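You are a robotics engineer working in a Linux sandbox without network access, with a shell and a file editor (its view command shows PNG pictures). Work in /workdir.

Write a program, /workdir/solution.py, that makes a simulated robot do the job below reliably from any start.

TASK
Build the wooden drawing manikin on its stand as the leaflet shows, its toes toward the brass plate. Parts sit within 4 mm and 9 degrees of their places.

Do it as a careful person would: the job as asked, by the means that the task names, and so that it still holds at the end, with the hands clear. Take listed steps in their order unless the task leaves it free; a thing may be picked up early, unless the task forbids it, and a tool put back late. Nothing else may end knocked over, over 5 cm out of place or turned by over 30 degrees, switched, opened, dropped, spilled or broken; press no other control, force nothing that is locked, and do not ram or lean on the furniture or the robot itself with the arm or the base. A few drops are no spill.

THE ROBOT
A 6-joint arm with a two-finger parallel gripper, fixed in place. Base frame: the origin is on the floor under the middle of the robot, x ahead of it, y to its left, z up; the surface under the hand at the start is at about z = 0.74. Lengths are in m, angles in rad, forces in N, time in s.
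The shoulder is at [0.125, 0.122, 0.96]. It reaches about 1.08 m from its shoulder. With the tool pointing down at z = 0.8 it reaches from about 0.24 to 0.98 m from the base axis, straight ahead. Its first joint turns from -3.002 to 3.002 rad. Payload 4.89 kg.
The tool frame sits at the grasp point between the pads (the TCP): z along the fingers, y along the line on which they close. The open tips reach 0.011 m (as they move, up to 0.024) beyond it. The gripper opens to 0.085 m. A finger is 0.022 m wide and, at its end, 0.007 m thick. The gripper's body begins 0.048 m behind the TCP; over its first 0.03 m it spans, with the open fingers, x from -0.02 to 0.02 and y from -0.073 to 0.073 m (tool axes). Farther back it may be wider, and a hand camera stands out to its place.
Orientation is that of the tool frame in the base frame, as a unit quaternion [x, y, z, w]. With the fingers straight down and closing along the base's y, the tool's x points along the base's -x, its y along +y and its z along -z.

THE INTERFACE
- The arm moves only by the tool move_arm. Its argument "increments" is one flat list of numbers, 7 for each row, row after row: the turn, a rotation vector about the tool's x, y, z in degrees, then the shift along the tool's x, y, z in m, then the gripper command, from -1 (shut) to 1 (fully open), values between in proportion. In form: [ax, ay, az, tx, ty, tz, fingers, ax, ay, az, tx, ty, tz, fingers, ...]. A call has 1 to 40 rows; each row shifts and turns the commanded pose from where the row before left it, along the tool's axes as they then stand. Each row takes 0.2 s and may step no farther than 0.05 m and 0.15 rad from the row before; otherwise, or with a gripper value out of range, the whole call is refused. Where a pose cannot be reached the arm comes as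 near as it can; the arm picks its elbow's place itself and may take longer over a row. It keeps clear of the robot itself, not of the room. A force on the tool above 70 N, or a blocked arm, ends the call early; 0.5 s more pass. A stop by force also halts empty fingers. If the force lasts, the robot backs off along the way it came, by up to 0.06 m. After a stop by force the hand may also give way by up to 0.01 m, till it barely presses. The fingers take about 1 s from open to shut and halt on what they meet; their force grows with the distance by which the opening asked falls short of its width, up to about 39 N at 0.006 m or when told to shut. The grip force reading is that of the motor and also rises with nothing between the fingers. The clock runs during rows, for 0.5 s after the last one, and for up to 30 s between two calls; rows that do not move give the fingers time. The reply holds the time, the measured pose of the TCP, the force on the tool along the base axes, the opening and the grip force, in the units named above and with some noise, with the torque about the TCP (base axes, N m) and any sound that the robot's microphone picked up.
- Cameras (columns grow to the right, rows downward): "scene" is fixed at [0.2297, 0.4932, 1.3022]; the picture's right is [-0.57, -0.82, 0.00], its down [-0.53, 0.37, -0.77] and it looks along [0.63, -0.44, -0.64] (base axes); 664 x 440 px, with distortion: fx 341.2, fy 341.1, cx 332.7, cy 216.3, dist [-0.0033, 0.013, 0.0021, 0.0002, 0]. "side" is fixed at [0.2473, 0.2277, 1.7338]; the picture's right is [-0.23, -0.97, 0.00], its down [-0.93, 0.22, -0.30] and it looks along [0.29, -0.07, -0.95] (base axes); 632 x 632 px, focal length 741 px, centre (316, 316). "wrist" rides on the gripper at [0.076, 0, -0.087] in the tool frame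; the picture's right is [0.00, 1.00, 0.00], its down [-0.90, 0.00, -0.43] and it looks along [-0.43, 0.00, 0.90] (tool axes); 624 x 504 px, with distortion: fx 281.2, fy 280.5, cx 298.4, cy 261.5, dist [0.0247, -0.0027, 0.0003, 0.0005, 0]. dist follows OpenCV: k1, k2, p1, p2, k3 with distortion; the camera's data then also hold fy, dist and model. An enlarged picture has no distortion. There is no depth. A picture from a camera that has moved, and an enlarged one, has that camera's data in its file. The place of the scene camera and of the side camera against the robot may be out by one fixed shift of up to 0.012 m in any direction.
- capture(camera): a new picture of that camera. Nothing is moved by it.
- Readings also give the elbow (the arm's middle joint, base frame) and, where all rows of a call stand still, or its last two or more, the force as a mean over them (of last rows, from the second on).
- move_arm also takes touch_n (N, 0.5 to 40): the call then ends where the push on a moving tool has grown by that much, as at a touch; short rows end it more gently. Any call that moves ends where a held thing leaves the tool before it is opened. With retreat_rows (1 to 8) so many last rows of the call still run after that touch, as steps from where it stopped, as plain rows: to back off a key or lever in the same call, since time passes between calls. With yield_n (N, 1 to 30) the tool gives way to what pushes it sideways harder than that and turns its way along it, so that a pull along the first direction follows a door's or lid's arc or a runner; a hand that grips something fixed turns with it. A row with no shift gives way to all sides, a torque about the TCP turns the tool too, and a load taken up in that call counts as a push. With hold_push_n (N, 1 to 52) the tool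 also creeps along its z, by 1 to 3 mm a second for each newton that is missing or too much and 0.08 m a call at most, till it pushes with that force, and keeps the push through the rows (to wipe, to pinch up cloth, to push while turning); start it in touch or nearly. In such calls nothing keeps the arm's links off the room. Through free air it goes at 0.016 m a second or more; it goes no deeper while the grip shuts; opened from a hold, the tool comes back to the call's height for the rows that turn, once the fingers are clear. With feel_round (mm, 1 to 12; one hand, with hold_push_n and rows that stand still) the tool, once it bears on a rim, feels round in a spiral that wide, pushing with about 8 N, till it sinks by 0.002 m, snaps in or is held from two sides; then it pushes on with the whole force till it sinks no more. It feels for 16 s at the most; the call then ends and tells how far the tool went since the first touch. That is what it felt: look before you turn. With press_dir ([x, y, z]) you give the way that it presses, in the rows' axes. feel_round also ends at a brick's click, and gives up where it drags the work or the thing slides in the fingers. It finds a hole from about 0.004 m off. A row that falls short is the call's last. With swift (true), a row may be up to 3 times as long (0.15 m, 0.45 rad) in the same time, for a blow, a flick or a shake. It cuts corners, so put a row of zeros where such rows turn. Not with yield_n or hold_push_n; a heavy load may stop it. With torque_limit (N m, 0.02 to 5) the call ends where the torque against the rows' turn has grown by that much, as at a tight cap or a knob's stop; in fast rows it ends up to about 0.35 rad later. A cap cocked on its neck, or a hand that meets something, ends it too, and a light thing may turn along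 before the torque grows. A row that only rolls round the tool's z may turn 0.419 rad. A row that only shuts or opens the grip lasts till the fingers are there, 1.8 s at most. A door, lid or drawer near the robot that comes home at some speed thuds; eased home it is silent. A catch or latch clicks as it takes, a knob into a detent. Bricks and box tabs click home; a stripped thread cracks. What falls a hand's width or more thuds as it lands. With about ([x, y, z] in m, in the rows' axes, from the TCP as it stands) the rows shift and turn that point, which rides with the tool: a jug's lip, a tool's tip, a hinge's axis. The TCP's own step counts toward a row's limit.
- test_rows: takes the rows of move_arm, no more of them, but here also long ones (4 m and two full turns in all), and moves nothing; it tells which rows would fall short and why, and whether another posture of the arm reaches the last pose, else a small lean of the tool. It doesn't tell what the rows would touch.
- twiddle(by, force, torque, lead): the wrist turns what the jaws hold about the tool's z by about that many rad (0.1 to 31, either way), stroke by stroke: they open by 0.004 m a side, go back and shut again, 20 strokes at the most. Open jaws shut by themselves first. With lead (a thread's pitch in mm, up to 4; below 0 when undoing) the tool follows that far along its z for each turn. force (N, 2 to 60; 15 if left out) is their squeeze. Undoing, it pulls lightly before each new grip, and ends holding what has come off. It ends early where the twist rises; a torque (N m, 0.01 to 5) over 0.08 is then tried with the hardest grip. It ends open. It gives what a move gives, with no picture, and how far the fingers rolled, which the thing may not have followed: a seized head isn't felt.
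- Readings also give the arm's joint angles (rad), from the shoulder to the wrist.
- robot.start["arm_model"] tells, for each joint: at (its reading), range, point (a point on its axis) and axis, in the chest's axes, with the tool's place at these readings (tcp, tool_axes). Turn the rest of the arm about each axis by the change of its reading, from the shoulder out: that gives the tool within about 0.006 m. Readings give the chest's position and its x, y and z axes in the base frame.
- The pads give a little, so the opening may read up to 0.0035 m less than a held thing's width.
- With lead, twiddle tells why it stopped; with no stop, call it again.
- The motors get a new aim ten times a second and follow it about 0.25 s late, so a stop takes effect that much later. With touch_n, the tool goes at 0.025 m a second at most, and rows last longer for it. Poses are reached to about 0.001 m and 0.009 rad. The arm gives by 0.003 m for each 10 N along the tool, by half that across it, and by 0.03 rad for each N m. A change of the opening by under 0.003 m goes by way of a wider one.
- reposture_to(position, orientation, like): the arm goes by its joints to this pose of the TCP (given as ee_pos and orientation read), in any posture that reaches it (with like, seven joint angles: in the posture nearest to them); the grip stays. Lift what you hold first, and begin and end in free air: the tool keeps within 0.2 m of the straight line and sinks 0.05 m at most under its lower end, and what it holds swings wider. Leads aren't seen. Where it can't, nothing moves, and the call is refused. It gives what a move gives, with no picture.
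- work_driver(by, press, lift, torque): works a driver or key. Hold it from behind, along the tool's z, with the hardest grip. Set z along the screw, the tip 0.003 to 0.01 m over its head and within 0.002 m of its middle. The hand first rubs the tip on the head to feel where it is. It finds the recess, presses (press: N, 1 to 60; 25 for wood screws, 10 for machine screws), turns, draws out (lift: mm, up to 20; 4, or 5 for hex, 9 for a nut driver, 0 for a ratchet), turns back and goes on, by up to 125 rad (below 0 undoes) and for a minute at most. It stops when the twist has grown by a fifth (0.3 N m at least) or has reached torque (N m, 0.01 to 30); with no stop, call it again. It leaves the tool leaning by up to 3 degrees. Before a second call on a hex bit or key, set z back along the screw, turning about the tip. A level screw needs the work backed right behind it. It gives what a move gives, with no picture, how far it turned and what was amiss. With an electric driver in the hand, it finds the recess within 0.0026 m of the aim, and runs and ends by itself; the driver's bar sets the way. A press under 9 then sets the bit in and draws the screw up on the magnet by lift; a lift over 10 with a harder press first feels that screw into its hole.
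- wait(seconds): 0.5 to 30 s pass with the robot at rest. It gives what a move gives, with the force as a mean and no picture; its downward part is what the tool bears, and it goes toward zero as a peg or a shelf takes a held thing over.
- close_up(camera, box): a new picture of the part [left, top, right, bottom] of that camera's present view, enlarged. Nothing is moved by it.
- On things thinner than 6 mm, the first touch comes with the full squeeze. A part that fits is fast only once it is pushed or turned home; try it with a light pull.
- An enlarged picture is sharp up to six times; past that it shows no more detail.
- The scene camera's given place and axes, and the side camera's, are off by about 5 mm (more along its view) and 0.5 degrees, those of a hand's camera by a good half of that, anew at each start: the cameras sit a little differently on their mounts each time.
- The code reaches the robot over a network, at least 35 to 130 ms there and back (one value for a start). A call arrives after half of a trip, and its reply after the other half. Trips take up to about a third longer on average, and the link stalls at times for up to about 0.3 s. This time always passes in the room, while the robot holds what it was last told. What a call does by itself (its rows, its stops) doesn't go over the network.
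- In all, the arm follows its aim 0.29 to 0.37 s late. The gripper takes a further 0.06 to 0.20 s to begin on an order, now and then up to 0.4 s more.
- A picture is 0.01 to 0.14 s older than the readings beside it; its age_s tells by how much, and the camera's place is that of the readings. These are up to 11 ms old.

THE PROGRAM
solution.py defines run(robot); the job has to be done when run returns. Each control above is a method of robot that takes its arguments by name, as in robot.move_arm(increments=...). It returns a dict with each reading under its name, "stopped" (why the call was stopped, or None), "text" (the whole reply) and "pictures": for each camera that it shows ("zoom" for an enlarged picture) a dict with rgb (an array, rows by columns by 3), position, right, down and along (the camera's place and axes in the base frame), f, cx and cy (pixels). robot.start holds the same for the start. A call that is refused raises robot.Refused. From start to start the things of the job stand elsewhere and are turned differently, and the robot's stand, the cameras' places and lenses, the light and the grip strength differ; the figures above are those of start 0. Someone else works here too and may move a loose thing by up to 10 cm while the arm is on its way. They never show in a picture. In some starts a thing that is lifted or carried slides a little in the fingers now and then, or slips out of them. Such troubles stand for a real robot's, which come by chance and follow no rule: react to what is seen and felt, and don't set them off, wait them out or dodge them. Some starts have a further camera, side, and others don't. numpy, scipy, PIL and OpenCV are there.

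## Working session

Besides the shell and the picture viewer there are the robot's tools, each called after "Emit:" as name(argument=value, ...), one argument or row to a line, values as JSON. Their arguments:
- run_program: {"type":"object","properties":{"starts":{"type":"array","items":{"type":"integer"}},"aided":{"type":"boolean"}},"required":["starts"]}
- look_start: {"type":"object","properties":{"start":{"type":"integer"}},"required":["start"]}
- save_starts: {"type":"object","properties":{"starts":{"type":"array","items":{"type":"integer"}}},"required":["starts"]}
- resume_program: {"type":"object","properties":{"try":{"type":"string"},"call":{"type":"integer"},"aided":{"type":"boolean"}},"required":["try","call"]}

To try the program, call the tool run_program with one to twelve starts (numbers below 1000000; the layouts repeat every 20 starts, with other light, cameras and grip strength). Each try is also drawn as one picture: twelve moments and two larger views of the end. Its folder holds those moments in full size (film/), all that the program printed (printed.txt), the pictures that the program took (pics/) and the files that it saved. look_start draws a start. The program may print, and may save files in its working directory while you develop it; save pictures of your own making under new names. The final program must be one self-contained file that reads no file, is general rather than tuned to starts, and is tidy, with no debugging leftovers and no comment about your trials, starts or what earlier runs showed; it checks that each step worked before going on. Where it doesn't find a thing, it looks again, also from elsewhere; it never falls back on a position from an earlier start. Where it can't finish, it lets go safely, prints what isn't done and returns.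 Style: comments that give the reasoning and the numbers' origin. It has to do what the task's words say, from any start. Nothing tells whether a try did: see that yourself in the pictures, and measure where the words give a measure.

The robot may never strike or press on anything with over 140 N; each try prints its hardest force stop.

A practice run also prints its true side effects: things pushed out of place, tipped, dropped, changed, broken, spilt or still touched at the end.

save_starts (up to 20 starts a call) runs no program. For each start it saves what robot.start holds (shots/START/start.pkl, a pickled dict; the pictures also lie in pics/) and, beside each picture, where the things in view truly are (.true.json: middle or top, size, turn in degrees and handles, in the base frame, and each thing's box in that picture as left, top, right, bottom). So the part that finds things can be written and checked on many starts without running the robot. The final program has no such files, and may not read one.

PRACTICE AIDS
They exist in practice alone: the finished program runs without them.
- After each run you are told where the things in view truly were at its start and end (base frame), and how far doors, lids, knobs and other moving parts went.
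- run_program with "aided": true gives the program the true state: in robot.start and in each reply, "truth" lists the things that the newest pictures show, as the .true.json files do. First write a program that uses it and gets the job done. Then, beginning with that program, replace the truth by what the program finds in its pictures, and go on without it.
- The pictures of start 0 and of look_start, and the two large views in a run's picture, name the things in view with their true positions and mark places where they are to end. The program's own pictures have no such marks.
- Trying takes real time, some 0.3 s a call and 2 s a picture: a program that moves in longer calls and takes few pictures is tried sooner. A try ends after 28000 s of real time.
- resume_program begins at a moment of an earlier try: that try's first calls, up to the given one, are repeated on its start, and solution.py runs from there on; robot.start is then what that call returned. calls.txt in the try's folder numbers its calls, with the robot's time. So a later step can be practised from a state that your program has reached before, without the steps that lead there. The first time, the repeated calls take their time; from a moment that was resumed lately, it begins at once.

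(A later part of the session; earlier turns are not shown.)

```bash
cd /workdir; cat src/e_fit.py
```

```text
# ---------------------------------------------------------------- fitting shapes to pictures

def first_hit(pieces, origin, rays):
    """Which of the (piece, pose) each ray meets first; -1 for none."""
    nearest, which = np.full(len(rays), np.inf), np.full(len(rays), -1)
    rays = rays / np.linalg.norm(rays, axis=1, keepdims=True)
    for index, (piece, pose) in enumerate(pieces):
        offset = moved(pose, piece.middle) - origin
        near = np.flatnonzero(offset @ offset - (rays @ offset) ** 2 < piece.radius ** 2)
        if len(near):
            reach = piece.entry(moved(inverse(pose), origin), rays[near] @ pose[:3, :3])
            closer = reach < nearest[near]
            nearest[near[closer]], which[near[closer]] = reach[closer], index
    return which


def posed(things):
    return [(piece, thing.pose) for thing in things for piece in thing.shape.pieces]


def silhouette(view, camera, pieces):
    mask = np.zeros(view.rgb.shape[:2], np.uint8)
    for piece, pose in pieces:
        points = moved(inverse(camera) @ pose, piece.points)
        if points[:, 2].max() > 15:
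            corners = np.clip(view.pixels(points), -3e4, 3e4).round().astype(np.int32)
            cv2.fillConvexPoly(mask, cv2.convexHull(corners), 1)
    return mask


def outline(view, camera, own, others, spacing):
    """Points on the visible edges of the pieces in own: in the base frame, in the picture, normals, colours."""
    found = []
    for index, (piece, pose) in enumerate(own):
        points = moved(inverse(camera) @ pose, piece.points)
        if points[:, 2].min() < 15:
            continue
        pixels = view.pixels(points)
        ring = cv2.convexHull(pixels.astype(np.float32), returnPoints=False)[:, 0]
        sides = np.roll(pixels[ring], -1, 0) - pixels[ring]
        lengths = np.linalg.norm(sides, axis=1)
        ends = np.cumsum(lengths)
        along = np.arange(spacing / 2, ends[-1], spacing)
        side = np.searchsorted(ends, along)
        share = (1 - (ends[side] - along) / lengths[side])[:, None]
        a, b = points[ring[side]], points[np.roll(ring, -1)[side]]
        share = share / b[:, 2:] / ((1 - share) / a[:, 2:] + share / b[:, 2:])   # perspective
        spots = a + share * (b - a)
        at = view.pixels(spots)
        normals = sides[side, ::-1] * [1, -1] / lengths[side, None]
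        normals *= np.sign(((at - pixels[ring].mean(0)) * normals).sum(1))[:, None]
        inside = np.all((at > 4) & (at < view.size - 5), axis=1)
        found.append((spots[inside], at[inside], normals[inside], np.full(inside.sum(), index)))
    if not found:
        return np.zeros((0, 3)), np.zeros((0, 2)), np.zeros((0, 2)), []
    spots, at, normals, index = map(np.concatenate, zip(*found))
    pieces = own + others + [(piece, view.tool) for piece in finger_pieces(round(view.gap))]
    probes = np.vstack([at - 1.5 * normals, at + 2.5 * normals])
    within, beyond = np.split(first_hit(pieces, camera[:3, 3], view.rays(probes) @ camera[:3, :3].T), 2)
    colours = np.array([piece.colour for piece, _ in pieces] + ["none"])
    seen = (within == index) & (colours[beyond] != colours[index]) & (colours[beyond] != "hand")
    return moved(camera, spots[seen]), at[seen], normals[seen], colours[index[seen]]


def tones(rgb):
    """Yellowness, redness and brightness. Pale wood is yellow by 20 to 35 in light or shade; the rest by about 0."""
    return rgb @ np.array([[-0.6, 1, 1 / 3], [1.6, -1, 1 / 3], [-1, 0, 1 / 3]], np.float32)


# How much it speaks for a colour's edge that its inside is yellower, redder, brighter; or less so than its outside.
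# This keeps an outline off the rim of the shadow next to it, which is the sharper edge in brightness alone.
EDGE_SIGNS = {"wood": (1, 0, 0.12, 0, 0, 0.02), "brass": (1, 0, 0.12, 0, 0, 0.02), "dark": (0, 1, 0.02, 0.5, 0, 0.04),
              "hole": (0, 0, 0.03, 0.3, 0, 0.3), "steel": (0, 0, 0.15, 0.5, 0.5, 0.15),
              "blue": (0, 0, 0.02, 0.3, 1, 0.1), "paper": (0, 0, 0.15, 0.3, 0.3, 0.03), "none": (0,) * 6}


def edges_across(view, at, normals, colours, reach):
    """The four clearest edges within reach pixels along each normal: their offsets, and their strengths (0 to 1)."""
    blur = max(0.8, reach / 10)
    picture = cv2.GaussianBlur(view.rgb.astype(np.float32), (0, 0), blur)
    step = 0.6 * blur
    offsets = np.arange(-int(reach / step) - 3, int(reach / step) + 4) * step
    colour = 0
    for aside in (-1.5, 0, 1.5):   # three lines side by side quieten the grain of wood and sensor
        scan = (at + aside * blur * normals[:, ::-1] * [1, -1])[:, None] + offsets[:, None] * normals[:, None]
        colour = colour + cv2.remap(picture, scan.astype(np.float32), None, cv2.INTER_LINEAR,
                                    borderMode=cv2.BORDER_REPLICATE) / 3
    slope = np.linalg.norm(colour[:, 2:] - colour[:, :-2], axis=2)
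    inward = tones(colour[:, :-4] - colour[:, 4:])
    signs = np.array([EDGE_SIGNS[name] for name in colours])
    change = (np.maximum(np.dstack([inward, -inward]), 0) * signs[:, None]).sum(2)
    before, here, after = slope[:, :-2], slope[:, 1:-1], slope[:, 2:]
    change = np.where((here > before) & (here >= after), change, 0)
    place = offsets[2:-2] + step * np.clip((before - after) / 2 / np.minimum(before - 2 * here + after, -1e-6), -1, 1)
    best = np.argsort(-change, axis=1)[:, :4]
    change = np.take_along_axis(change, best, 1)
    strength = change ** 2 / (change ** 2 + 3 ** 2) * change / np.maximum(change[:, :1], 1e-6)
    return np.take_along_axis(place, best, 1), strength


class Fit:
    """Moves a rigid group of things, and if asked the camera's mount, till their edges lie on those in the views.

    freedom is how far the group may be off (x, y, z in mm, then turns about them in degrees), in the axes and
    about the origin of pivot; doubt is how far its edges may be off, in mm. The outcome: change (to be put before
    the things' poses), mount, match (the share of the expected edge that is found in its place), worst (that
    share in the view that agrees least) and points (how many points of the edge were in view).
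    """

    def __init__(self, things, others, views, mount, pivot, freedom, doubt, mount_freedom=(0, 0)):
        self.things, self.others, self.views = things, posed(others), views
        self.pivot, self.given_mount = pivot, mount
        # Each view may be off sideways by 0.15 mm (the readings' rounding), its edges by 0.4 px (glare, blur).
        self.scale = np.r_[freedom[:3], np.radians(freedom[3:]), [mount_freedom[0]] * 3,
                           [np.radians(mount_freedom[1])] * 3, [0.15, 0.15, 0.4] * len(views)]
        self.state = np.zeros(len(self.scale))
        while True:
            self.round(doubt)
            if doubt < 0.3:
                break
            doubt /= 2

    @property
    def change(self):
        return self.pivot @ twist((self.state * self.scale)[:6]) @ inverse(self.pivot)

    @property
    def mount(self):
        return self.given_mount @ twist((self.state * self.scale)[6:12])

    def measure(self, number, doubt):
        """For one view: the edges near the outline, and how the outline moves with the state."""
        view, values = self.views[number], self.state * self.scale
        column = 12 + 3 * number
        camera = view.tool @ self.mount @ shift(*values[column:column + 2], 0)
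        own = [(piece, self.change @ pose) for piece, pose in posed(self.things)]
        spots, at, normals, colours = outline(view, camera, own, self.others, 5)
        if len(at) < 5:
            return None
        local = moved(inverse(camera), spots)
        zoom = view.f / local[:, 2]
        pull = zoom[:, None] * np.c_[normals, -(normals * local[:, :2]).sum(1) / local[:, 2]]
        pivot = self.change @ self.pivot
        turned_pull = pull @ camera[:3, :3].T @ self.pivot[:3, :3]
        slope = np.zeros((len(at), len(values)))
        slope[:, :6] = np.c_[turned_pull, np.cross((spots - pivot[:3, 3]) @ self.pivot[:3, :3], turned_pull)]
        slope[:, 6:12] = -np.c_[pull, np.cross(local, pull)]
        slope[:, column:column + 3] = np.c_[-pull[:, :2], np.ones(len(at))]
        reach = max(3.0, 1.6 * doubt * np.median(zoom))
        offsets, strength = edges_across(view, at + values[column + 2] * normals, normals, colours, reach)
        # The shapes are good to 0.1 mm, an edge to 0.5 px; no view counts for more than 40 independent points.
        noise = np.hypot(0.5, 0.1 * zoom)
        return slope * self.scale, offsets, strength, np.full(len(at), reach), noise, \
            np.full(len(at), min(1, 40 / len(at)))

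    def round(self, doubt):
        measured = [m for m in (self.measure(number, doubt) for number in range(len(self.views))) if m]
        self.match, self.worst, self.points = 0.0, 0.0, 0
        if not measured:
            return
        slope, offsets, strength, reach, noise, share = map(np.concatenate, zip(*measured))
        step = np.zeros(len(self.state))
        for narrowing in (0.6, 0.6, 0.45, 0.45, 0.3, 0.3, 0.2, 0.2):
            # Each point is drawn to its edges by how near and how clear they are; one with none has no say.
            width = np.maximum(narrowing * reach, noise)
            miss = offsets - (slope @ step)[:, None]
            draw = strength * np.exp(-0.5 * (miss / width[:, None]) ** 2)
            total = draw.sum(1) + 1e-9
            weight = share * total / (total + 0.15) / np.maximum(noise, width / 2) ** 2
            normal = slope.T @ (slope * weight[:, None]) + np.eye(len(step))
            step = np.linalg.solve(normal, slope.T @ (weight * (draw * offsets).sum(1) / total) - self.state)
        self.state = self.state + step
        miss = np.abs(offsets - (slope @ step)[:, None])
        found = ((miss < 2 * noise[:, None]) & (strength > 0.2)).any(1)
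        self.match, self.points = np.average(found, weights=share), len(found)
        self.worst = min(part.mean() for part in np.split(found, np.cumsum([len(m[0]) for m in measured])[:-1]))


def sharp_edges(view):
    """A map that is 0 off thin edges. On them it is a complex number with twice their angle, so that an edge
    stays the same where light and dark swap, and with a size near 1 for a step of over 5 % in brightness."""
    picture = cv2.GaussianBlur(view.rgb.astype(np.float32), (0, 0), 1.6)
    square = ((cv2.Sobel(picture, -1, 1, 0) + 1j * cv2.Sobel(picture, -1, 0, 1)) ** 2).mean(2)
    steep, angle = np.sqrt(np.abs(square)), np.angle(square) / 2
    rows, columns = np.indices(steep.shape, np.float32)

    def beside(step):
        return np.maximum(*[cv2.remap(steep, columns + s * np.cos(angle), rows + s * np.sin(angle), cv2.INTER_LINEAR)
                            for s in (-step, step)])

    # Soft shading is as steep 4 px aside. At this blur, Sobel gives twice the height of a step.
    rise = (steep - beside(4)) / 2 / (picture.mean(2) + 25)
    return np.where((steep >= beside(1)) & (rise > 0.025), np.exp(2j * angle) * rise ** 2 / (rise ** 2 + 0.05 ** 2), 0)


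def grid(*spans):
    return np.array(list(itertools.product(*[np.linspace(*span) for span in spans])))


def motions(shifts, turns, centre):
    """Poses that turn about centre by rotation vectors in degrees, and then shift."""
    poses = np.tile(np.eye(4), (len(turns), 1, 1))
    poses[:, :3, :3] = Rotation.from_rotvec(np.radians(turns)).as_matrix()
    poses[:, :3, 3] = shifts
    return shift(*centre) @ poses @ shift(*np.negative(centre))


# Round parts can also roll between the pads, which shows only in their peg or slot:
# (the centre of that roll, its axes, the height above which the part isn't round about them).
ROLLS = {"upper arm": ((26, 0, 7.62), (1, 0, 0), 14.3), "waist ball": ((0, 0, 9), (1, 1, 1), 17.5)}


class Likeness:
    """The sharp edges of a part as it lies in the fingers, as points in the tool frame. A later picture is held
    against these rather than against the shape, whose fit from one close picture may be 2 mm off along the view."""

    def __init__(self, view, mount, thing, grip):
        self.mount, self.grip, self.rolls = mount, grip, ROLLS.get(thing.kind)
        self.distance = np.linalg.norm(moved(grip, thing.shape.middle) - mount[:3, 3])
        part = [(piece, grip) for piece in thing.shape.pieces]
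        hand = [(piece, np.eye(4)) for piece in finger_pieces(round(view.gap))]
        margin = int(0.8 * view.f / self.distance) + 1   # the outline may lie 0.8 mm outside the expected one
        edges = sharp_edges(view) * cv2.dilate(silhouette(view, mount, part), np.ones((2 * margin - 1, 1)))
        rows, columns = np.nonzero(edges)
        at, marks = np.c_[columns, rows], edges[rows, columns]

        def depths(pieces, down=0):
            rays = view.rays(at + (0, down)) @ mount[:3, :3].T
            return np.min([piece.entry(moved(inverse(pose), mount[:3, 3]), rays @ pose[:3, :3])
                           for piece, pose in pieces], axis=0)

        depth, fingers = depths(part), depths(hand)
        depth = np.where(np.isinf(depth) & np.isinf(fingers), np.minimum(depths(part, margin), depths(part, -margin)), depth)
        points = moved(mount, view.rays(at) * np.minimum(depth, 1e4)[:, None]).astype(np.float32)

        def some(weights):
            total = np.cumsum(weights * (depth < fingers) * np.abs(marks))
            chosen = np.searchsorted(total, np.linspace(0.001, 0.999, 300) * total[-1]) if total.any() else []
            return points[chosen], marks[chosen] / np.abs(marks[chosen])

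        # The pads let it slide only up and down the picture, so edges that run across count most.
        self.points, self.marks = some(1 + 3 * np.sin(np.angle(marks) / 2) ** 2)
        self.top = some(moved(inverse(grip), points)[:, 2] > self.rolls[2])[0] if self.rolls else []

    def lookup(self, view, picture, blur, points, poses):
        """What picture holds within about blur (mm) of the points, for each of the poses that move them."""
        blur *= view.f / self.distance
        field = cv2.GaussianBlur(picture.astype(np.float32), (0, 0), blur) * blur * 4
        poses = (inverse(self.mount) @ poses).astype(np.float32)
        at = view.pixels(points @ poses[:, :3, :3].transpose(0, 2, 1) + poses[:, None, :3, 3])
        return cv2.remap(field, at.astype(np.float32), None, cv2.INTER_LINEAR)

    def slide(self, view, edges):
        """The motion along the pads that the part has made since, in the tool frame; None if clearly none."""
        down = unit(-view.tool[2, :3] * (1, 0, 1))

        def best(blur, values):
            """Of rows of (down, level, swing about the middle of the pads)."""
            poses = motions(values[:, :2] @ [down, np.cross(down, (0, 1, 0))], values[:, 2:] * (0, 1, 0), (0, 0, 5))
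            found = self.lookup(view, np.dstack([edges.real, edges.imag]), blur, self.points, poses)
            scores = np.clip(found[..., 0] * self.marks.real + found[..., 1] * self.marks.imag, 0, 1).mean(1)
            # Where the picture leaves it open, the likelier motion is the one that gravity would give.
            scores -= np.abs(values) @ (0.002, 0.012, 0.005)
            return scores.max(), values[scores.argmax()], poses[scores.argmax()]

        score, rough, _ = best(0.4, grid((-6, 18, 41), (-8, 8, 17), (-24, 24, 17)))
        if score < best(0.4, np.zeros((1, 3)))[0] + 0.08:
            return None
        return best(0.15, rough + grid((-1.2, 1.2, 13), (-1.5, 1.5, 13), (-3, 3, 13)))[2]

    def roll(self, view, edges, grip):
        """The roll, in the part's own frame, that it has made on top of having slid to grip; None if clearly none."""
        centre, axes, _ = self.rolls
        top = moved(inverse(self.grip), self.top).astype(np.float32)

        def best(blur, turns):
            poses = motions(0, turns, centre)
            scores = np.minimum(self.lookup(view, np.abs(edges), blur, top, grip @ poses), 1).mean(1)
            scores -= 0.003 * np.linalg.norm(turns, axis=1)
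            return scores.max(), turns[scores.argmax()], poses[scores.argmax()]

        score, rough, _ = best(0.3, grid(*[(-36, 36, 25) if axis else (0, 0, 1) for axis in axes]))
        if score < best(0.3, np.zeros((1, 3)))[0] + 0.08:
            return None
        return best(0.15, rough + grid(*[(-3, 3, 9) if axis else (0, 0, 1) for axis in axes]))[2]

    def new_grip(self, view):
        """The part's pose in the tool frame if it has moved in the fingers, else None."""
        edges = sharp_edges(view)
        slide = self.slide(view, edges) if len(self.points) else None
        grip = self.grip if slide is None else slide @ self.grip
        roll = self.roll(view, edges, grip) if len(self.top) else None
        if roll is not None:
            return grip @ roll
        return None if slide is None else grip
```

```bash
cd /workdir; cat src/i_hand.py src/j_job.py src/z_run.py
```

```text
# ---------------------------------------------------------------- handling parts

SLACK = 9.0   # the fingers open this much wider than a part to go round it or to let it go


class Handler(Lookout):
    """Chooses grips, and picks parts up, carries them and sets them down."""

    def __init__(self, robot):
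        super().__init__(robot)
        self.misses = []   # poses of the tool at which something has failed

    def free_spots(self, room_needed):
        """Places on the table with that much room round them, in among the things and so well inside its edges."""
        room = self.room
        things = [thing for thing in room.things if not (self.load and thing is self.load.thing)]
        corners = [thing.middle for thing in things] + [moved(room.leaflet.pose, (x, -60, 0)) for x in (-200, 0, 200)]
        spots = [a * t + b * (1 - t) for a, b in itertools.combinations(corners, 2) for t in (0.2, 0.35, 0.5, 0.65, 0.8)]
        cloud = np.vstack([moved(thing.pose, thing.shape.cloud[::5])[:, :2] for thing in things])
        free = []
        for spot in sorted(spots, key=lambda spot: np.linalg.norm((spot - room.stand.middle)[:2])):
            if np.linalg.norm(cloud - spot[:2], axis=1).min() > room_needed \
                    and all(np.linalg.norm(other[:2] - spot[:2]) > 50 for other in free):
                free.append(np.r_[spot[:2], room.table])
        return free

    def resting_places(self, kind, count):
        """Frames on the table, turned every way, in which there is room for a part."""
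        return [upright(spot, yaw) for spot in self.free_spots(SHAPES[kind].radius + 30)[:count] for yaw in range(0, 360, 30)]

    # ------------------------------------------------------------ choosing

    def room_cost(self, tool, width, thing, leeway=0):
        """The cost of having the hand at tool, shut on thing and open round it; infinite where it can't be."""
        if lean_of(tool @ about("x", 180)) > 56:
            return np.inf
        there, above = self.room.kin.joints(tool), self.room.kin.joints(along_pads(tool, 70))
        if there is None or above is None:
            return np.inf
        cost = 0
        for rise, gap in ((0, width + SLACK), (0, width), (30, width + SLACK), (70, width + SLACK)):
            cost = max(cost, crowding(self.room.clearance(along_pads(tool, rise), gap, but=thing, going_up=True) + leeway))
            if cost == np.inf:
                return cost
        tried = sum(np.hypot(*(tool - miss)[:2, 3]) < 20 and apart(tool, miss)[1] < 25 for miss in self.misses)
        # Near the ends of their ranges, the elbow and the last joint would leave no room for corrections.
        return cost + 60 * tried + 200 * max(0, there[2] - 2.55, above[2] - 2.55) + 20 * max(0, abs(above[5]) - 2.6)

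    def best_grip(self, thing, ends):
        """The best (cost, grip, end) for taking thing to one of the poses in ends, or None."""
        joints, known, best = self.room.kin.joints, {}, None

        def cost_at(tool, width):
            key = (np.round(tool, 2) + 0.0).tobytes()
            if key not in known:
                known[key] = self.room_cost(tool, width, thing)
            return known[key]

        for grip in sorted(grips(thing, ends[0]), key=lambda grip: grip.cost) if ends else []:
            if best and grip.cost >= best[0]:
                break
            start = thing.pose @ grip.tool
            cost = grip.cost + cost_at(start, grip.width)
            if cost == np.inf or (best and cost >= best[0]):
                continue
            for end in ends:
                total = cost + cost_at(end @ grip.tool, grip.width)
                if total < np.inf:
                    total += np.abs(joints(end @ grip.tool) - joints(start)).max()
                    if best is None or total < best[0]:
                        best = total, grip, end
        return best

    def best_end(self, ends):
        """The one of ends to which the part, as it lies in the fingers, is best taken; or None.
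        The grip is known by now, so 1 mm less of room will do."""
        load, joints = self.load, self.room.kin.joints
        costs = [self.room_cost(end @ inverse(load.grip), load.gap, load.thing, 1) for end in ends]
        costs = [cost + 3 * np.abs(joints(end @ inverse(load.grip)) - self.arm.joints).max()
                 if cost < np.inf else cost for cost, end in zip(costs, ends)]
        return ends[np.argmin(costs)] if min(costs, default=np.inf) < np.inf else None

    def last_grips(self, kind, goal, thing=None):
        """The grips on an upright part that suit the pose goal, as (cost, grip), the best first."""
        found = [(grip.cost + self.room_cost(goal @ grip.tool, grip.width, thing), grip)
                 for grip in grips(Thing(kind, np.eye(4)), goal)]
        return sorted(found, key=lambda pair: pair[0])

    def halfway(self, thing, goal):
        """For a part that can't be taken straight to goal: a (cost, grip, end) that sets it down in the open, as
        near to upright as can be, and so turned that a good grip can take it on from there."""
        kind = thing.kind
        # Near the stand if it can be, but there the manikin may be in the arm's way.
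        for count, rest in itertools.product((4, 14), sorted(rests(kind), key=lean_of)):
            onward = [(grip.cost, grip) for better in rests(kind) if lean_of(better) < lean_of(rest) - 30
                      for end in landings(kind, better) for grip in grips(Thing(kind, rest), end)]
            onward = sorted(onward or self.last_grips(kind, goal, thing), key=lambda pair: pair[0])[:4]
            suitable = [place for place in self.resting_places(kind, count) if any(
                self.room_cost(place @ rest @ grip.tool, grip.width, thing) < 10
                for cost, grip in onward if cost < onward[0][0] + 15)]
            plans = [self.best_grip(thing, [place @ end for place in suitable]) for end in landings(kind, rest)]
            if any(plans):
                return min(filter(None, plans), key=lambda plan: plan[0])
        return None

    def allow_brushing(self, thing):
        """The leaflet is light and gives way to a finger. So if a part lies against it, keep 5 mm less off it."""
        leaflet = self.room.leaflet
        way = min(moved(leaflet.pose, leaflet.shape.cloud) - thing.middle, key=np.linalg.norm)
        if np.linalg.norm(way) < 30:
            leaflet.pose = shift(*unit((leaflet.middle - thing.middle) * (1, 1, 0)) * 5) @ leaflet.pose

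    # ------------------------------------------------------------ picking and carrying

    def load_has_slid(self):
        """Whether the part has slid in the fingers since the last look. If so, put its new grip on record."""
        arm, load = self.arm, self.load
        if arm.gap < load.gap - 6:
            raise Trouble(f"the {load.thing.kind} is no longer held")
        view = self.zoom((moved(arm.pose @ load.grip, load.thing.shape.corners[::3])[:, None] + CUBE * 5).reshape(-1, 3))
        grip = load.likeness.new_grip(view) if load.likeness else load.grip
        if grip is not None:
            load.grip, load.likeness = grip, Likeness(view, arm.mount, load.thing, grip)
        load.thing.pose = arm.pose @ load.grip
        return grip is not None

    def reach(self, goal_now, opening=None):
        """Go to the pose that goal_now() gives. It is asked anew if the stand is shifted or the load slides."""
        arm, room = self.arm, self.room
        for _ in range(8):
            goal = goal_now()
            if self.load and np.all(np.less(apart(arm.aim, goal), (30, 25))):
                across, inward = [], line(arm.aim, goal, 6)
            elif way := self.way_to(goal, opening):
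                across, inward = way
            else:
                self.misses.append(goal)
                if np.allclose(goal_now(), goal):
                    break
                continue
            # The hand stops for a look before it comes near the stand, before it goes in, and at the goal.
            far = len(list(itertools.takewhile(lambda pose: room.keeps_off(pose, arm.gap), across)))
            for leg in (across[:far], across[far:], inward):
                if leg is inward and opening:
                    arm.fingers(opening)
                if leg:
                    arm.travel(leg)
                    slid = self.load and self.load_has_slid()
                    if not room.keeps_off(goal, arm.gap) and self.stand_has_moved() or slid:
                        break
            else:
                return
        raise NoWay("there is no clear way")

    def over(self, thing, grip):
        """The pose above a grip from which the camera sees the part between the open fingers."""
        tool = thing.pose @ grip.tool
        top = max(thing.corners[:, 2].max() + 15, self.room.table + CARRY_HEIGHT)
        return along_pads(tool, top - hand_bottom(tool, grip.width))

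    def take(self, thing, grip):
        """Take hold of a part where it lies."""
        arm = self.arm
        self.reach(lambda: self.over(thing, grip), grip.width + SLACK)
        fit = self.refit(thing, [self.zoom(thing.corners)], 3)
        if fit.match < 0.55:
            raise Lost(thing, "is not where it was")
        thing.pose = fit.change @ thing.pose
        above, tool = self.over(thing, grip), thing.pose @ grip.tool
        arm.go(above)
        blocked = arm.feel(tool, 6)
        if not blocked:
            arm.fingers(0)
        if blocked or abs(arm.gap - grip.width) > 3:
            arm.fingers(grip.width + SLACK)
            arm.go(above, 10)
            raise Lost(thing, "was not caught between the fingers")
        # The pads centre the part between them and turn it square; along them it stays where it stood.
        x, _, z = (inverse(arm.pose) @ tool)[:3, 3]
        self.load = Load(thing, shift(x, 0, z) @ inverse(grip.tool), arm.gap)
        self.load_has_slid()

    def lift(self, height=16):
        """Slowly, which draws a limb off its 10 mm peg on the rack."""
        self.arm.go(shift(0, 0, height) @ self.arm.aim, 4)

    # ------------------------------------------------------------ setting down

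    def let_go(self, end):
        arm, load = self.arm, self.load
        arm.fingers(load.gap + SLACK)
        self.load, load.thing.pose = None, end
        # Up, till the fingertips are past the part and the camera sees all of it.
        arm.go(along_pads(arm.aim, max(35, load.thing.corners[:, 2].max() + 6 - hand_bottom(arm.aim, arm.gap))), 9)

    def set_down(self, ends):
        """Put the part on the table, in the best of the poses in ends."""
        arm, load, end = self.arm, self.load, None

        def hover():
            nonlocal end
            end = self.best_end(ends)
            if end is None:
                raise NoWay(f"the {load.thing.kind} has slid too far in the fingers")
            return shift(0, 0, 25) @ end @ inverse(load.grip)

        self.reach(hover)
        tool = end @ inverse(load.grip)
        arm.feel(shift(0, 0, -6) @ tool, 2, 2)
        self.let_go(shift(*(arm.pose[:3, 3] - tool[:3, 3]) * (1, 1, 0)) @ end)

    def put_aside(self):
        """Put the part on the table in the most upright way that its grip allows; else just as it hangs.
        If there is no way even to that, put it on what is right below it."""
        arm, thing = self.arm, self.load.thing
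        lowest = min(thing.corners[:, 2].min(), hand_bottom(arm.pose, arm.gap) - TIP_CLEARANCE)
        ways = [end for rest in sorted(rests(thing.kind), key=lean_of) for end in landings(thing.kind, rest)]
        places = self.resting_places(thing.kind, 6)
        for way in ways + [shift(*-thing.middle[:2], -lowest) @ thing.pose]:
            ends = [place @ way for place in places]
            if self.best_end(ends) is not None:
                with contextlib.suppress(NoWay):
                    return self.set_down(ends)
        arm.feel(shift(0, 0, self.room.table - hand_bottom(arm.aim, arm.gap, self.load)) @ arm.aim, 2)
        self.let_go(arm.pose @ self.load.grip)


# ---------------------------------------------------------------- the job

# With how many newtons a part is pushed home: first, and if that isn't enough. The chamfers turn a push into a
# sideways force, and at shoulder height 1 N of that tips the stand; an elbow sinks under even less.
PUSHES = {"foot": (3.5, 7), "shin": (3.5, 7), "thigh": (3.5, 7), "pelvis": (2.5, 5), "waist ball": (2.5, 5),
          "chest": (2.5, 5), "head": (2.5, 5), "upper arm": (2.5,), "forearm": (0.7,)}
# Where the socket is tried, round by round: (along the camera's view, across it). A chamfer catches 1.6 mm of error;
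# the arm's own error is new with each move, and the camera is least sure along its view.
PROBES = [[(0, 0)], [(0, 0), (1.6, 0), (-1.6, 0)], [(0, 1.5), (0, -1.5), (3, 0), (-3, 0)]]
# An arm that is let go tips about the rim of its shoulder till the peg holds it.
SAG = shift(10.5, 0, 0) @ about("y", 3.7) @ shift(-10.5, 0, 0)


class Seat:
    """A part's place, on the seats below. plunge is how far above that place its socket meets the peg, pin or rod.

    The chest has some play on the rod and each arm on its shoulder, so the place of an arm's part is given in
    the frame of the part that carries it; any other in that of the stand.
    """

    def __init__(self, kind, x, z, plunge, below=(), yaw=0):
        self.kind, self.plunge, self.below = kind, plunge, below
        self.pose = upright((x, 0, z), yaw)
        self.carrier = below[0] if kind in ("upper arm", "forearm") else None
        self.sag = SAG if kind == "upper arm" else np.eye(4)
        self.part = None


def seats():
    """In the leaflet's order. Each height is the one below plus that part's own; the rod ends at 233, the pins at 50."""
    feet = [Seat("foot", x, 20, 30) for x in (-16, 16)]
    shins = [Seat("shin", x, 40, 10, [foot]) for x, foot in zip((-16, 16), feet)]
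    thighs = [Seat("thigh", x, 98, 10, [shin]) for x, shin in zip((-16, 16), shins)]
    pelvis = Seat("pelvis", 0, 158, 75, thighs)
    ball = Seat("waist ball", 0, 186, 47, [pelvis])
    chest = Seat("chest", 0, 204, 29, [ball])
    head = Seat("head", 0, 261.15, 10, [chest])
    arms = [Seat("upper arm", x, 34.07, 10, [chest], yaw) for x, yaw in ((-42, 180), (42, 0))]
    return feet + shins + thighs + [pelvis, ball, chest, head] + arms + [Seat("forearm", 52, 14.57, 10, [arm]) for arm in arms]


class Job(Handler):
    def __init__(self, robot):
        super().__init__(robot)
        self.seats = seats()
        self.lost_near = None   # where a part was missed that has not been looked for yet
        self.shaken = False     # whether something may have shifted the stand or knocked a part off it

    def lose(self, thing):
        """Have a part looked for afresh, round where it was."""
        self.lost_near = thing.middle
        self.forget(thing)

    def place_of(self, seat):
        return (seat.carrier.part if seat.carrier else self.room.stand).pose @ seat.pose

    def ends_of(self, seat):
        return [self.place_of(seat) @ about("z", yaw) for yaw in ALIKE[seat.kind]]

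    def nearest_end(self, seat, thing):
        return min(self.ends_of(seat), key=lambda end: apart(end, thing.pose)[1])

    def height_on(self, seat, thing, over=4):
        """How far above its place a part is that has the seat's peg, pin or rod in its socket, or at most over mm
        under it; else None."""
        x, y, z = (inverse(self.place_of(seat)) @ thing.pose)[:3, 3]
        return z if np.hypot(x, y) < 8 and z < seat.plunge + over and lean_of(thing.pose) < 20 else None

    # ------------------------------------------------------------ looking at what is built

    def follow_play(self, seats, views):
        """Fit the parts on these seats, each with all that it carries, within the play of its socket."""
        for seat in seats:
            parts = [seat.part]
            for other in self.seats:
                if other.part and other.carrier and other.carrier.part in parts:
                    parts.append(other.part)
            play = 0.7 if seat.carrier else 0.4
            fit = self.fit([seat.part], views, (play, play, 0.1, 0.1, 0.1, 3), 4, seat.part.pose)
            for part in parts if fit.match > 0.5 and fit.points > 25 else []:
                part.pose = fit.change @ part.pose

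    def measure_carrier(self, seat):
        """From straight above the seat of an arm's part: where the play of chest and upper arm has put it."""
        carriers = [carrier for carrier in (seat.carrier.carrier, seat.carrier) if carrier]
        now = yaw_of(self.arm.aim @ about("x", 180))
        choices = [(distance, now + turn, 0) for distance in (220, 260, 320) for turn in (0, 45, -45, 90, -90, 135, -135, 180)]
        if self.view_from(self.place_of(seat)[:3, 3], choices, (0, -0.42, 1)):
            for carrier in carriers:
                self.follow_play([carrier], [self.zoom(np.vstack([carrier.part.corners + 6, carrier.part.corners - 6]))])

    def side_views(self, things):
        """For each of these parts on the stand, its pictures from the manikin's left and right."""
        points, views = np.vstack([thing.corners for thing in things]), [[] for _ in things]
        for turn in (-50, 50):
            choices = [(distance, yaw_of(self.room.stand.pose) - 90 + side + turn + more, tilt)
                       for more in (0, 20, -20) for side in (0, 180) for distance in range(280, 500, 40) for tilt in (35, 20)]
            if self.view_from((points.min(0) + points.max(0)) / 2, choices, (0, -0.2, 1)):
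                for thing, its_views in zip(things, views):
                    its_views.append(self.zoom((thing.middle + CUBE * (thing.shape.radius + 5) * 0.8)))
        return views

    def find_on(self, seat, thing, views, starts):
        """The pose near its seat in which the views show a part best, fitted from each of starts; or None."""
        play, best = 1.5 if seat.carrier else 0.5, (0.5, None)
        for index, start in enumerate(starts):
            freedom = (2, 2, 3, 5, 5, 6) if index else (play, play, 3, 1, 1, 3)
            thing.pose = start
            fit = self.fit([thing], views, freedom, 3, start)
            # The first start is the likeliest, so another must fit clearly better.
            if fit.points >= 25 and fit.match - 0.08 * bool(index) > best[0]:
                best = fit.match - 0.08 * bool(index), fit.change @ start
        thing.pose = starts[0] if best[1] is None else best[1]
        return best[1]

    def is_home(self, seat, thing):
        """Within three quarters of the task's 4 mm and 9 degrees, which leaves the rest for the camera's error."""
        off = inverse(self.nearest_end(seat, thing) @ seat.sag) @ thing.pose
        return np.linalg.norm(off[:3, 3]) < 3 and lean_of(off) < 6.5 and (ALIKE[seat.kind] is ROUND or abs(yaw_of(off)) < 6.5)

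    def examine(self, seat, thing, views):
        """Tell from side views whether a part is home. One that has stuck sits higher, and may lean."""
        end = self.nearest_end(seat, thing) @ seat.sag
        heights = sorted({0, 5, 10, *range(int(seat.plunge), 10, -5)})
        starts = [end] + [end @ shift(0, 0, height) for height in heights] \
            + [end @ shift(0, 0, 6) @ about(axis, lean) for axis in "xy" for lean in (-10, 10)]
        if self.find_on(seat, thing, views, starts) is None:
            raise Lost(thing, "did not stay on")
        if not self.is_home(seat, thing):
            raise Trouble(f"the {thing.kind} is not home")

    def check_seat(self, seat, thing):
        """See that the part just let go is home: from where the hand is, and in doubt from two sides."""
        if self.find_on(seat, thing, [self.zoom(thing.corners)], [thing.pose @ seat.sag]) is None \
                or not self.is_home(seat, thing):
            self.examine(seat, thing, self.side_views([thing])[0])
        thing.pose = self.nearest_end(seat, thing) @ seat.sag   # the socket is more exact than the camera
        seat.part = thing
        self.room.built.append(thing)

    def inspect(self):
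        """Measure the stand anew and look at the parts that carry nothing: if these are home, so is all below them."""
        self.measure_stand()
        filled = [seat for seat in self.seats if seat.part]
        tops = [seat for seat in filled if not any(seat in other.below for other in filled)]
        for seat in tops:
            if seat.carrier:
                self.measure_carrier(seat)
        for seat, views in zip(tops, self.side_views([seat.part for seat in tops]) if tops else []):
            thing, pose = seat.part, seat.part.pose
            try:
                self.examine(seat, thing, views)
            except Trouble:
                seat.part = None
                self.room.built.remove(thing)
                raise
            thing.pose = pose
        self.shaken = False

    # ------------------------------------------------------------ fitting a part

    def press(self, seat, end):
        """Lower the part along its seat's axis, giving way to what the chamfers tell. Gives the height that is left."""
        arm, pushes = self.arm, list(PUSHES[seat.kind])

        def height(tool):
            return (inverse(end) @ tool @ self.load.grip)[2, 3]

        for _ in range(10):
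            arm.feel(shift(*-end[:3, 2] * (height(arm.aim) + 3)) @ arm.aim, pushes[0], 2)
            if height(arm.pose) < 1.5:
                break
            arm.rest()
            sideways = arm.force * (1, 1, 0)
            if np.linalg.norm(sideways) > 0.7 + 0.15 * abs(arm.force[2]):
                # The arm gives 0.15 mm for each newton; a little more gets it off the chamfer.
                arm.send([shift(*unit(sideways) * min(0.35 + 0.15 * np.linalg.norm(sideways), 1)) @ arm.aim])
            elif len(pushes) > 1:
                pushes.pop(0)
            else:
                break
        return height(arm.pose)

    def insert(self, seat, end, probes):
        """Try the socket at each of the probes. Tells whether it went on so far that the part can be let go."""
        arm = self.arm
        entry = end @ shift(0, 0, seat.plunge + 2.5) @ inverse(self.load.grip)
        along, across = unit(entry[:3, 0] * (1, 1, 0)), unit(entry[:3, 1] * (1, 1, 0))
        for a, b in probes:
            arm.feel(shift(*along * a + across * b) @ entry, PUSHES[seat.kind][-1])
            self.press(seat, end)
            slid = self.load_has_slid()
            # With 6.5 mm of the peg in its socket it stays on, and mostly drops home by itself.
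            if (inverse(end) @ self.load.thing.pose)[2, 3] < seat.plunge - 6.5:
                return True
            arm.go(shift(*end[:3, 2] * (entry[2, 3] - arm.aim[2, 3] + 5 * slid)) @ arm.aim, 4)
            if slid:
                break
        return False

    def place(self, seat):
        """Take the part in the fingers to its seat, and let go of it there."""
        end = None

        def hover():
            """The pose for the last look. A leg passes the rod by under 2 mm, so it keeps 8 mm farther off."""
            nonlocal end
            end = self.best_end(self.ends_of(seat))
            if end is None:
                raise NoWay(f"the {seat.kind} has slid too far in the fingers")
            out = (end[:3, 3] - self.room.stand.pose[:3, 3]) * (1, 1, 0) / 2 * (seat.carrier is None)
            return shift(*out) @ end @ shift(0, 0, seat.plunge + 15) @ inverse(self.load.grip)

        for probes in PROBES:
            if probes is not PROBES[0] and seat.carrier:
                self.measure_carrier(seat)
            self.reach(hover)
            if self.insert(seat, end, probes):
                return self.let_go(end)
            self.shaken = probes is not PROBES[0]
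        raise Trouble(f"the {seat.kind} does not go on")

    def reseat(self, seat):
        """Set a part straight that has stuck on its way down, and push it home. Pulling might lift what is below."""
        arm, load = self.arm, self.load
        end, height = self.nearest_end(seat, load.thing), self.height_on(seat, load.thing) or 0
        arm.follow(line(arm.aim, end @ shift(0, 0, height) @ inverse(load.grip), 1, 2))
        if self.press(seat, end) > seat.plunge - 6.5:
            raise Trouble(f"the {seat.kind} is stuck")
        self.let_go(end)

    def unload(self, seat):
        """Get the hand empty after a mishap."""
        arm, load, thing = self.arm, self.load, self.load.thing
        arm.rest()
        thing.pose = arm.pose @ load.grip
        height = self.height_on(seat, thing, 40)
        if arm.gap > load.gap - 6:
            if height is not None and height < seat.plunge + 10:
                arm.feel(shift(0, 0, seat.plunge + 15 - height) @ arm.aim, 10)
            self.put_aside()
            return self.lose(thing)
        self.shaken = True
        if height is not None:   # it may have fallen home
            self.let_go(self.nearest_end(seat, thing))
            return self.check_seat(seat, thing)
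        self.load = None
        raise Lost(thing, "slipped out of the fingers")

    # ------------------------------------------------------------ the whole of it

    def step(self, seat):
        """Get one part onto the seat, or at least to where it can be taken there."""
        if self.lost_near is not None or seat.kind not in [thing.kind for thing in self.loose]:
            self.search(seat.kind, self.lost_near)
            self.lost_near = None
        if seat.carrier:
            self.measure_carrier(seat)
        parts = [thing for thing in self.loose if thing.kind == seat.kind]
        if self.misses:
            self.allow_brushing(parts[0])
        stuck = [thing for thing in parts if self.height_on(seat, thing) is not None]
        # One that has fallen over is first stood up on the table: the slanting grip for that holds poorly.
        standing = [thing for thing in parts if lean_of(thing.pose) < 5]
        plans = [(plan, thing) for thing in stuck or standing if (plan := self.best_grip(thing, self.ends_of(seat)))]
        direct = bool(plans)
        plans = plans or [(plan, thing) for thing in parts if (plan := self.halfway(thing, self.place_of(seat)))]
        if not plans:   # make room round it
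            near = [thing for thing in self.loose if 0 < np.linalg.norm(thing.middle - parts[0].middle) < 80]
            plans = [(plan, thing) for thing in near if (plan := self.halfway(thing, thing.pose))]
        if not plans:
            raise Lost(parts[0], "can't be gripped as it seems to lie")
        (_, grip, end), thing = min(plans, key=lambda plan: plan[0][0])
        self.take(thing, grip)
        if thing in stuck:
            self.reseat(seat)
        else:
            self.lift()
            if not direct:
                self.set_down([end])
                return self.lose(thing)
            self.place(seat)
        self.check_seat(seat, thing)
        self.misses = []

    def order_legs(self):
        """Of two parts side by side, that one goes first whose seat would be harder to get at beside the other."""
        for index in (0, 2, 4):
            pair, costs = self.seats[index:index + 2], []
            for seat, other in (pair, pair[::-1]):
                self.room.things.append(Thing(other.kind, self.place_of(other)))
                costs.append(self.last_grips(seat.kind, self.place_of(seat))[0][0])
                self.room.things.pop()
            self.seats[index:index + 2] = pair if costs[0] >= costs[1] else pair[::-1]

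    def build(self):
        self.find_scene()
        self.measure_stand(calibrate=True)
        self.search("foot")
        self.order_legs()
        tries = collections.Counter()
        while True:
            seat = next((seat for seat in self.seats if not seat.part), None)
            tries[seat] += 1
            if tries[seat] > 24:
                raise Hopeless("trying again has not helped")
            try:
                if self.load:
                    self.unload(seat)
                elif self.shaken or not seat:
                    self.inspect()
                    if not seat:
                        return
                else:
                    self.step(seat)
            except Trouble as trouble:
                print(f"Trying again: {trouble}.")
                self.misses.append(self.arm.pose)
                if isinstance(trouble, Lost):
                    self.lose(trouble.thing)

    def give_up(self):
        """Put down what is held, and take the hand clear."""
        if self.load:
            with contextlib.suppress(Trouble):
                self.put_aside()
        if self.room.stand and not self.load:
            self.look_down_on(self.room.stand.middle)


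def run(robot):
    job = Job(robot)
    try:
        job.build()
        print("The manikin is built.")
    except (Trouble, Hopeless, robot.Refused) as reason:
        print(f"Stopped: {reason}. Not on the stand:", ", ".join(seat.kind for seat in job.seats if not seat.part) or "nothing")
        with contextlib.suppress(Trouble, Hopeless, robot.Refused):
            job.give_up()
```

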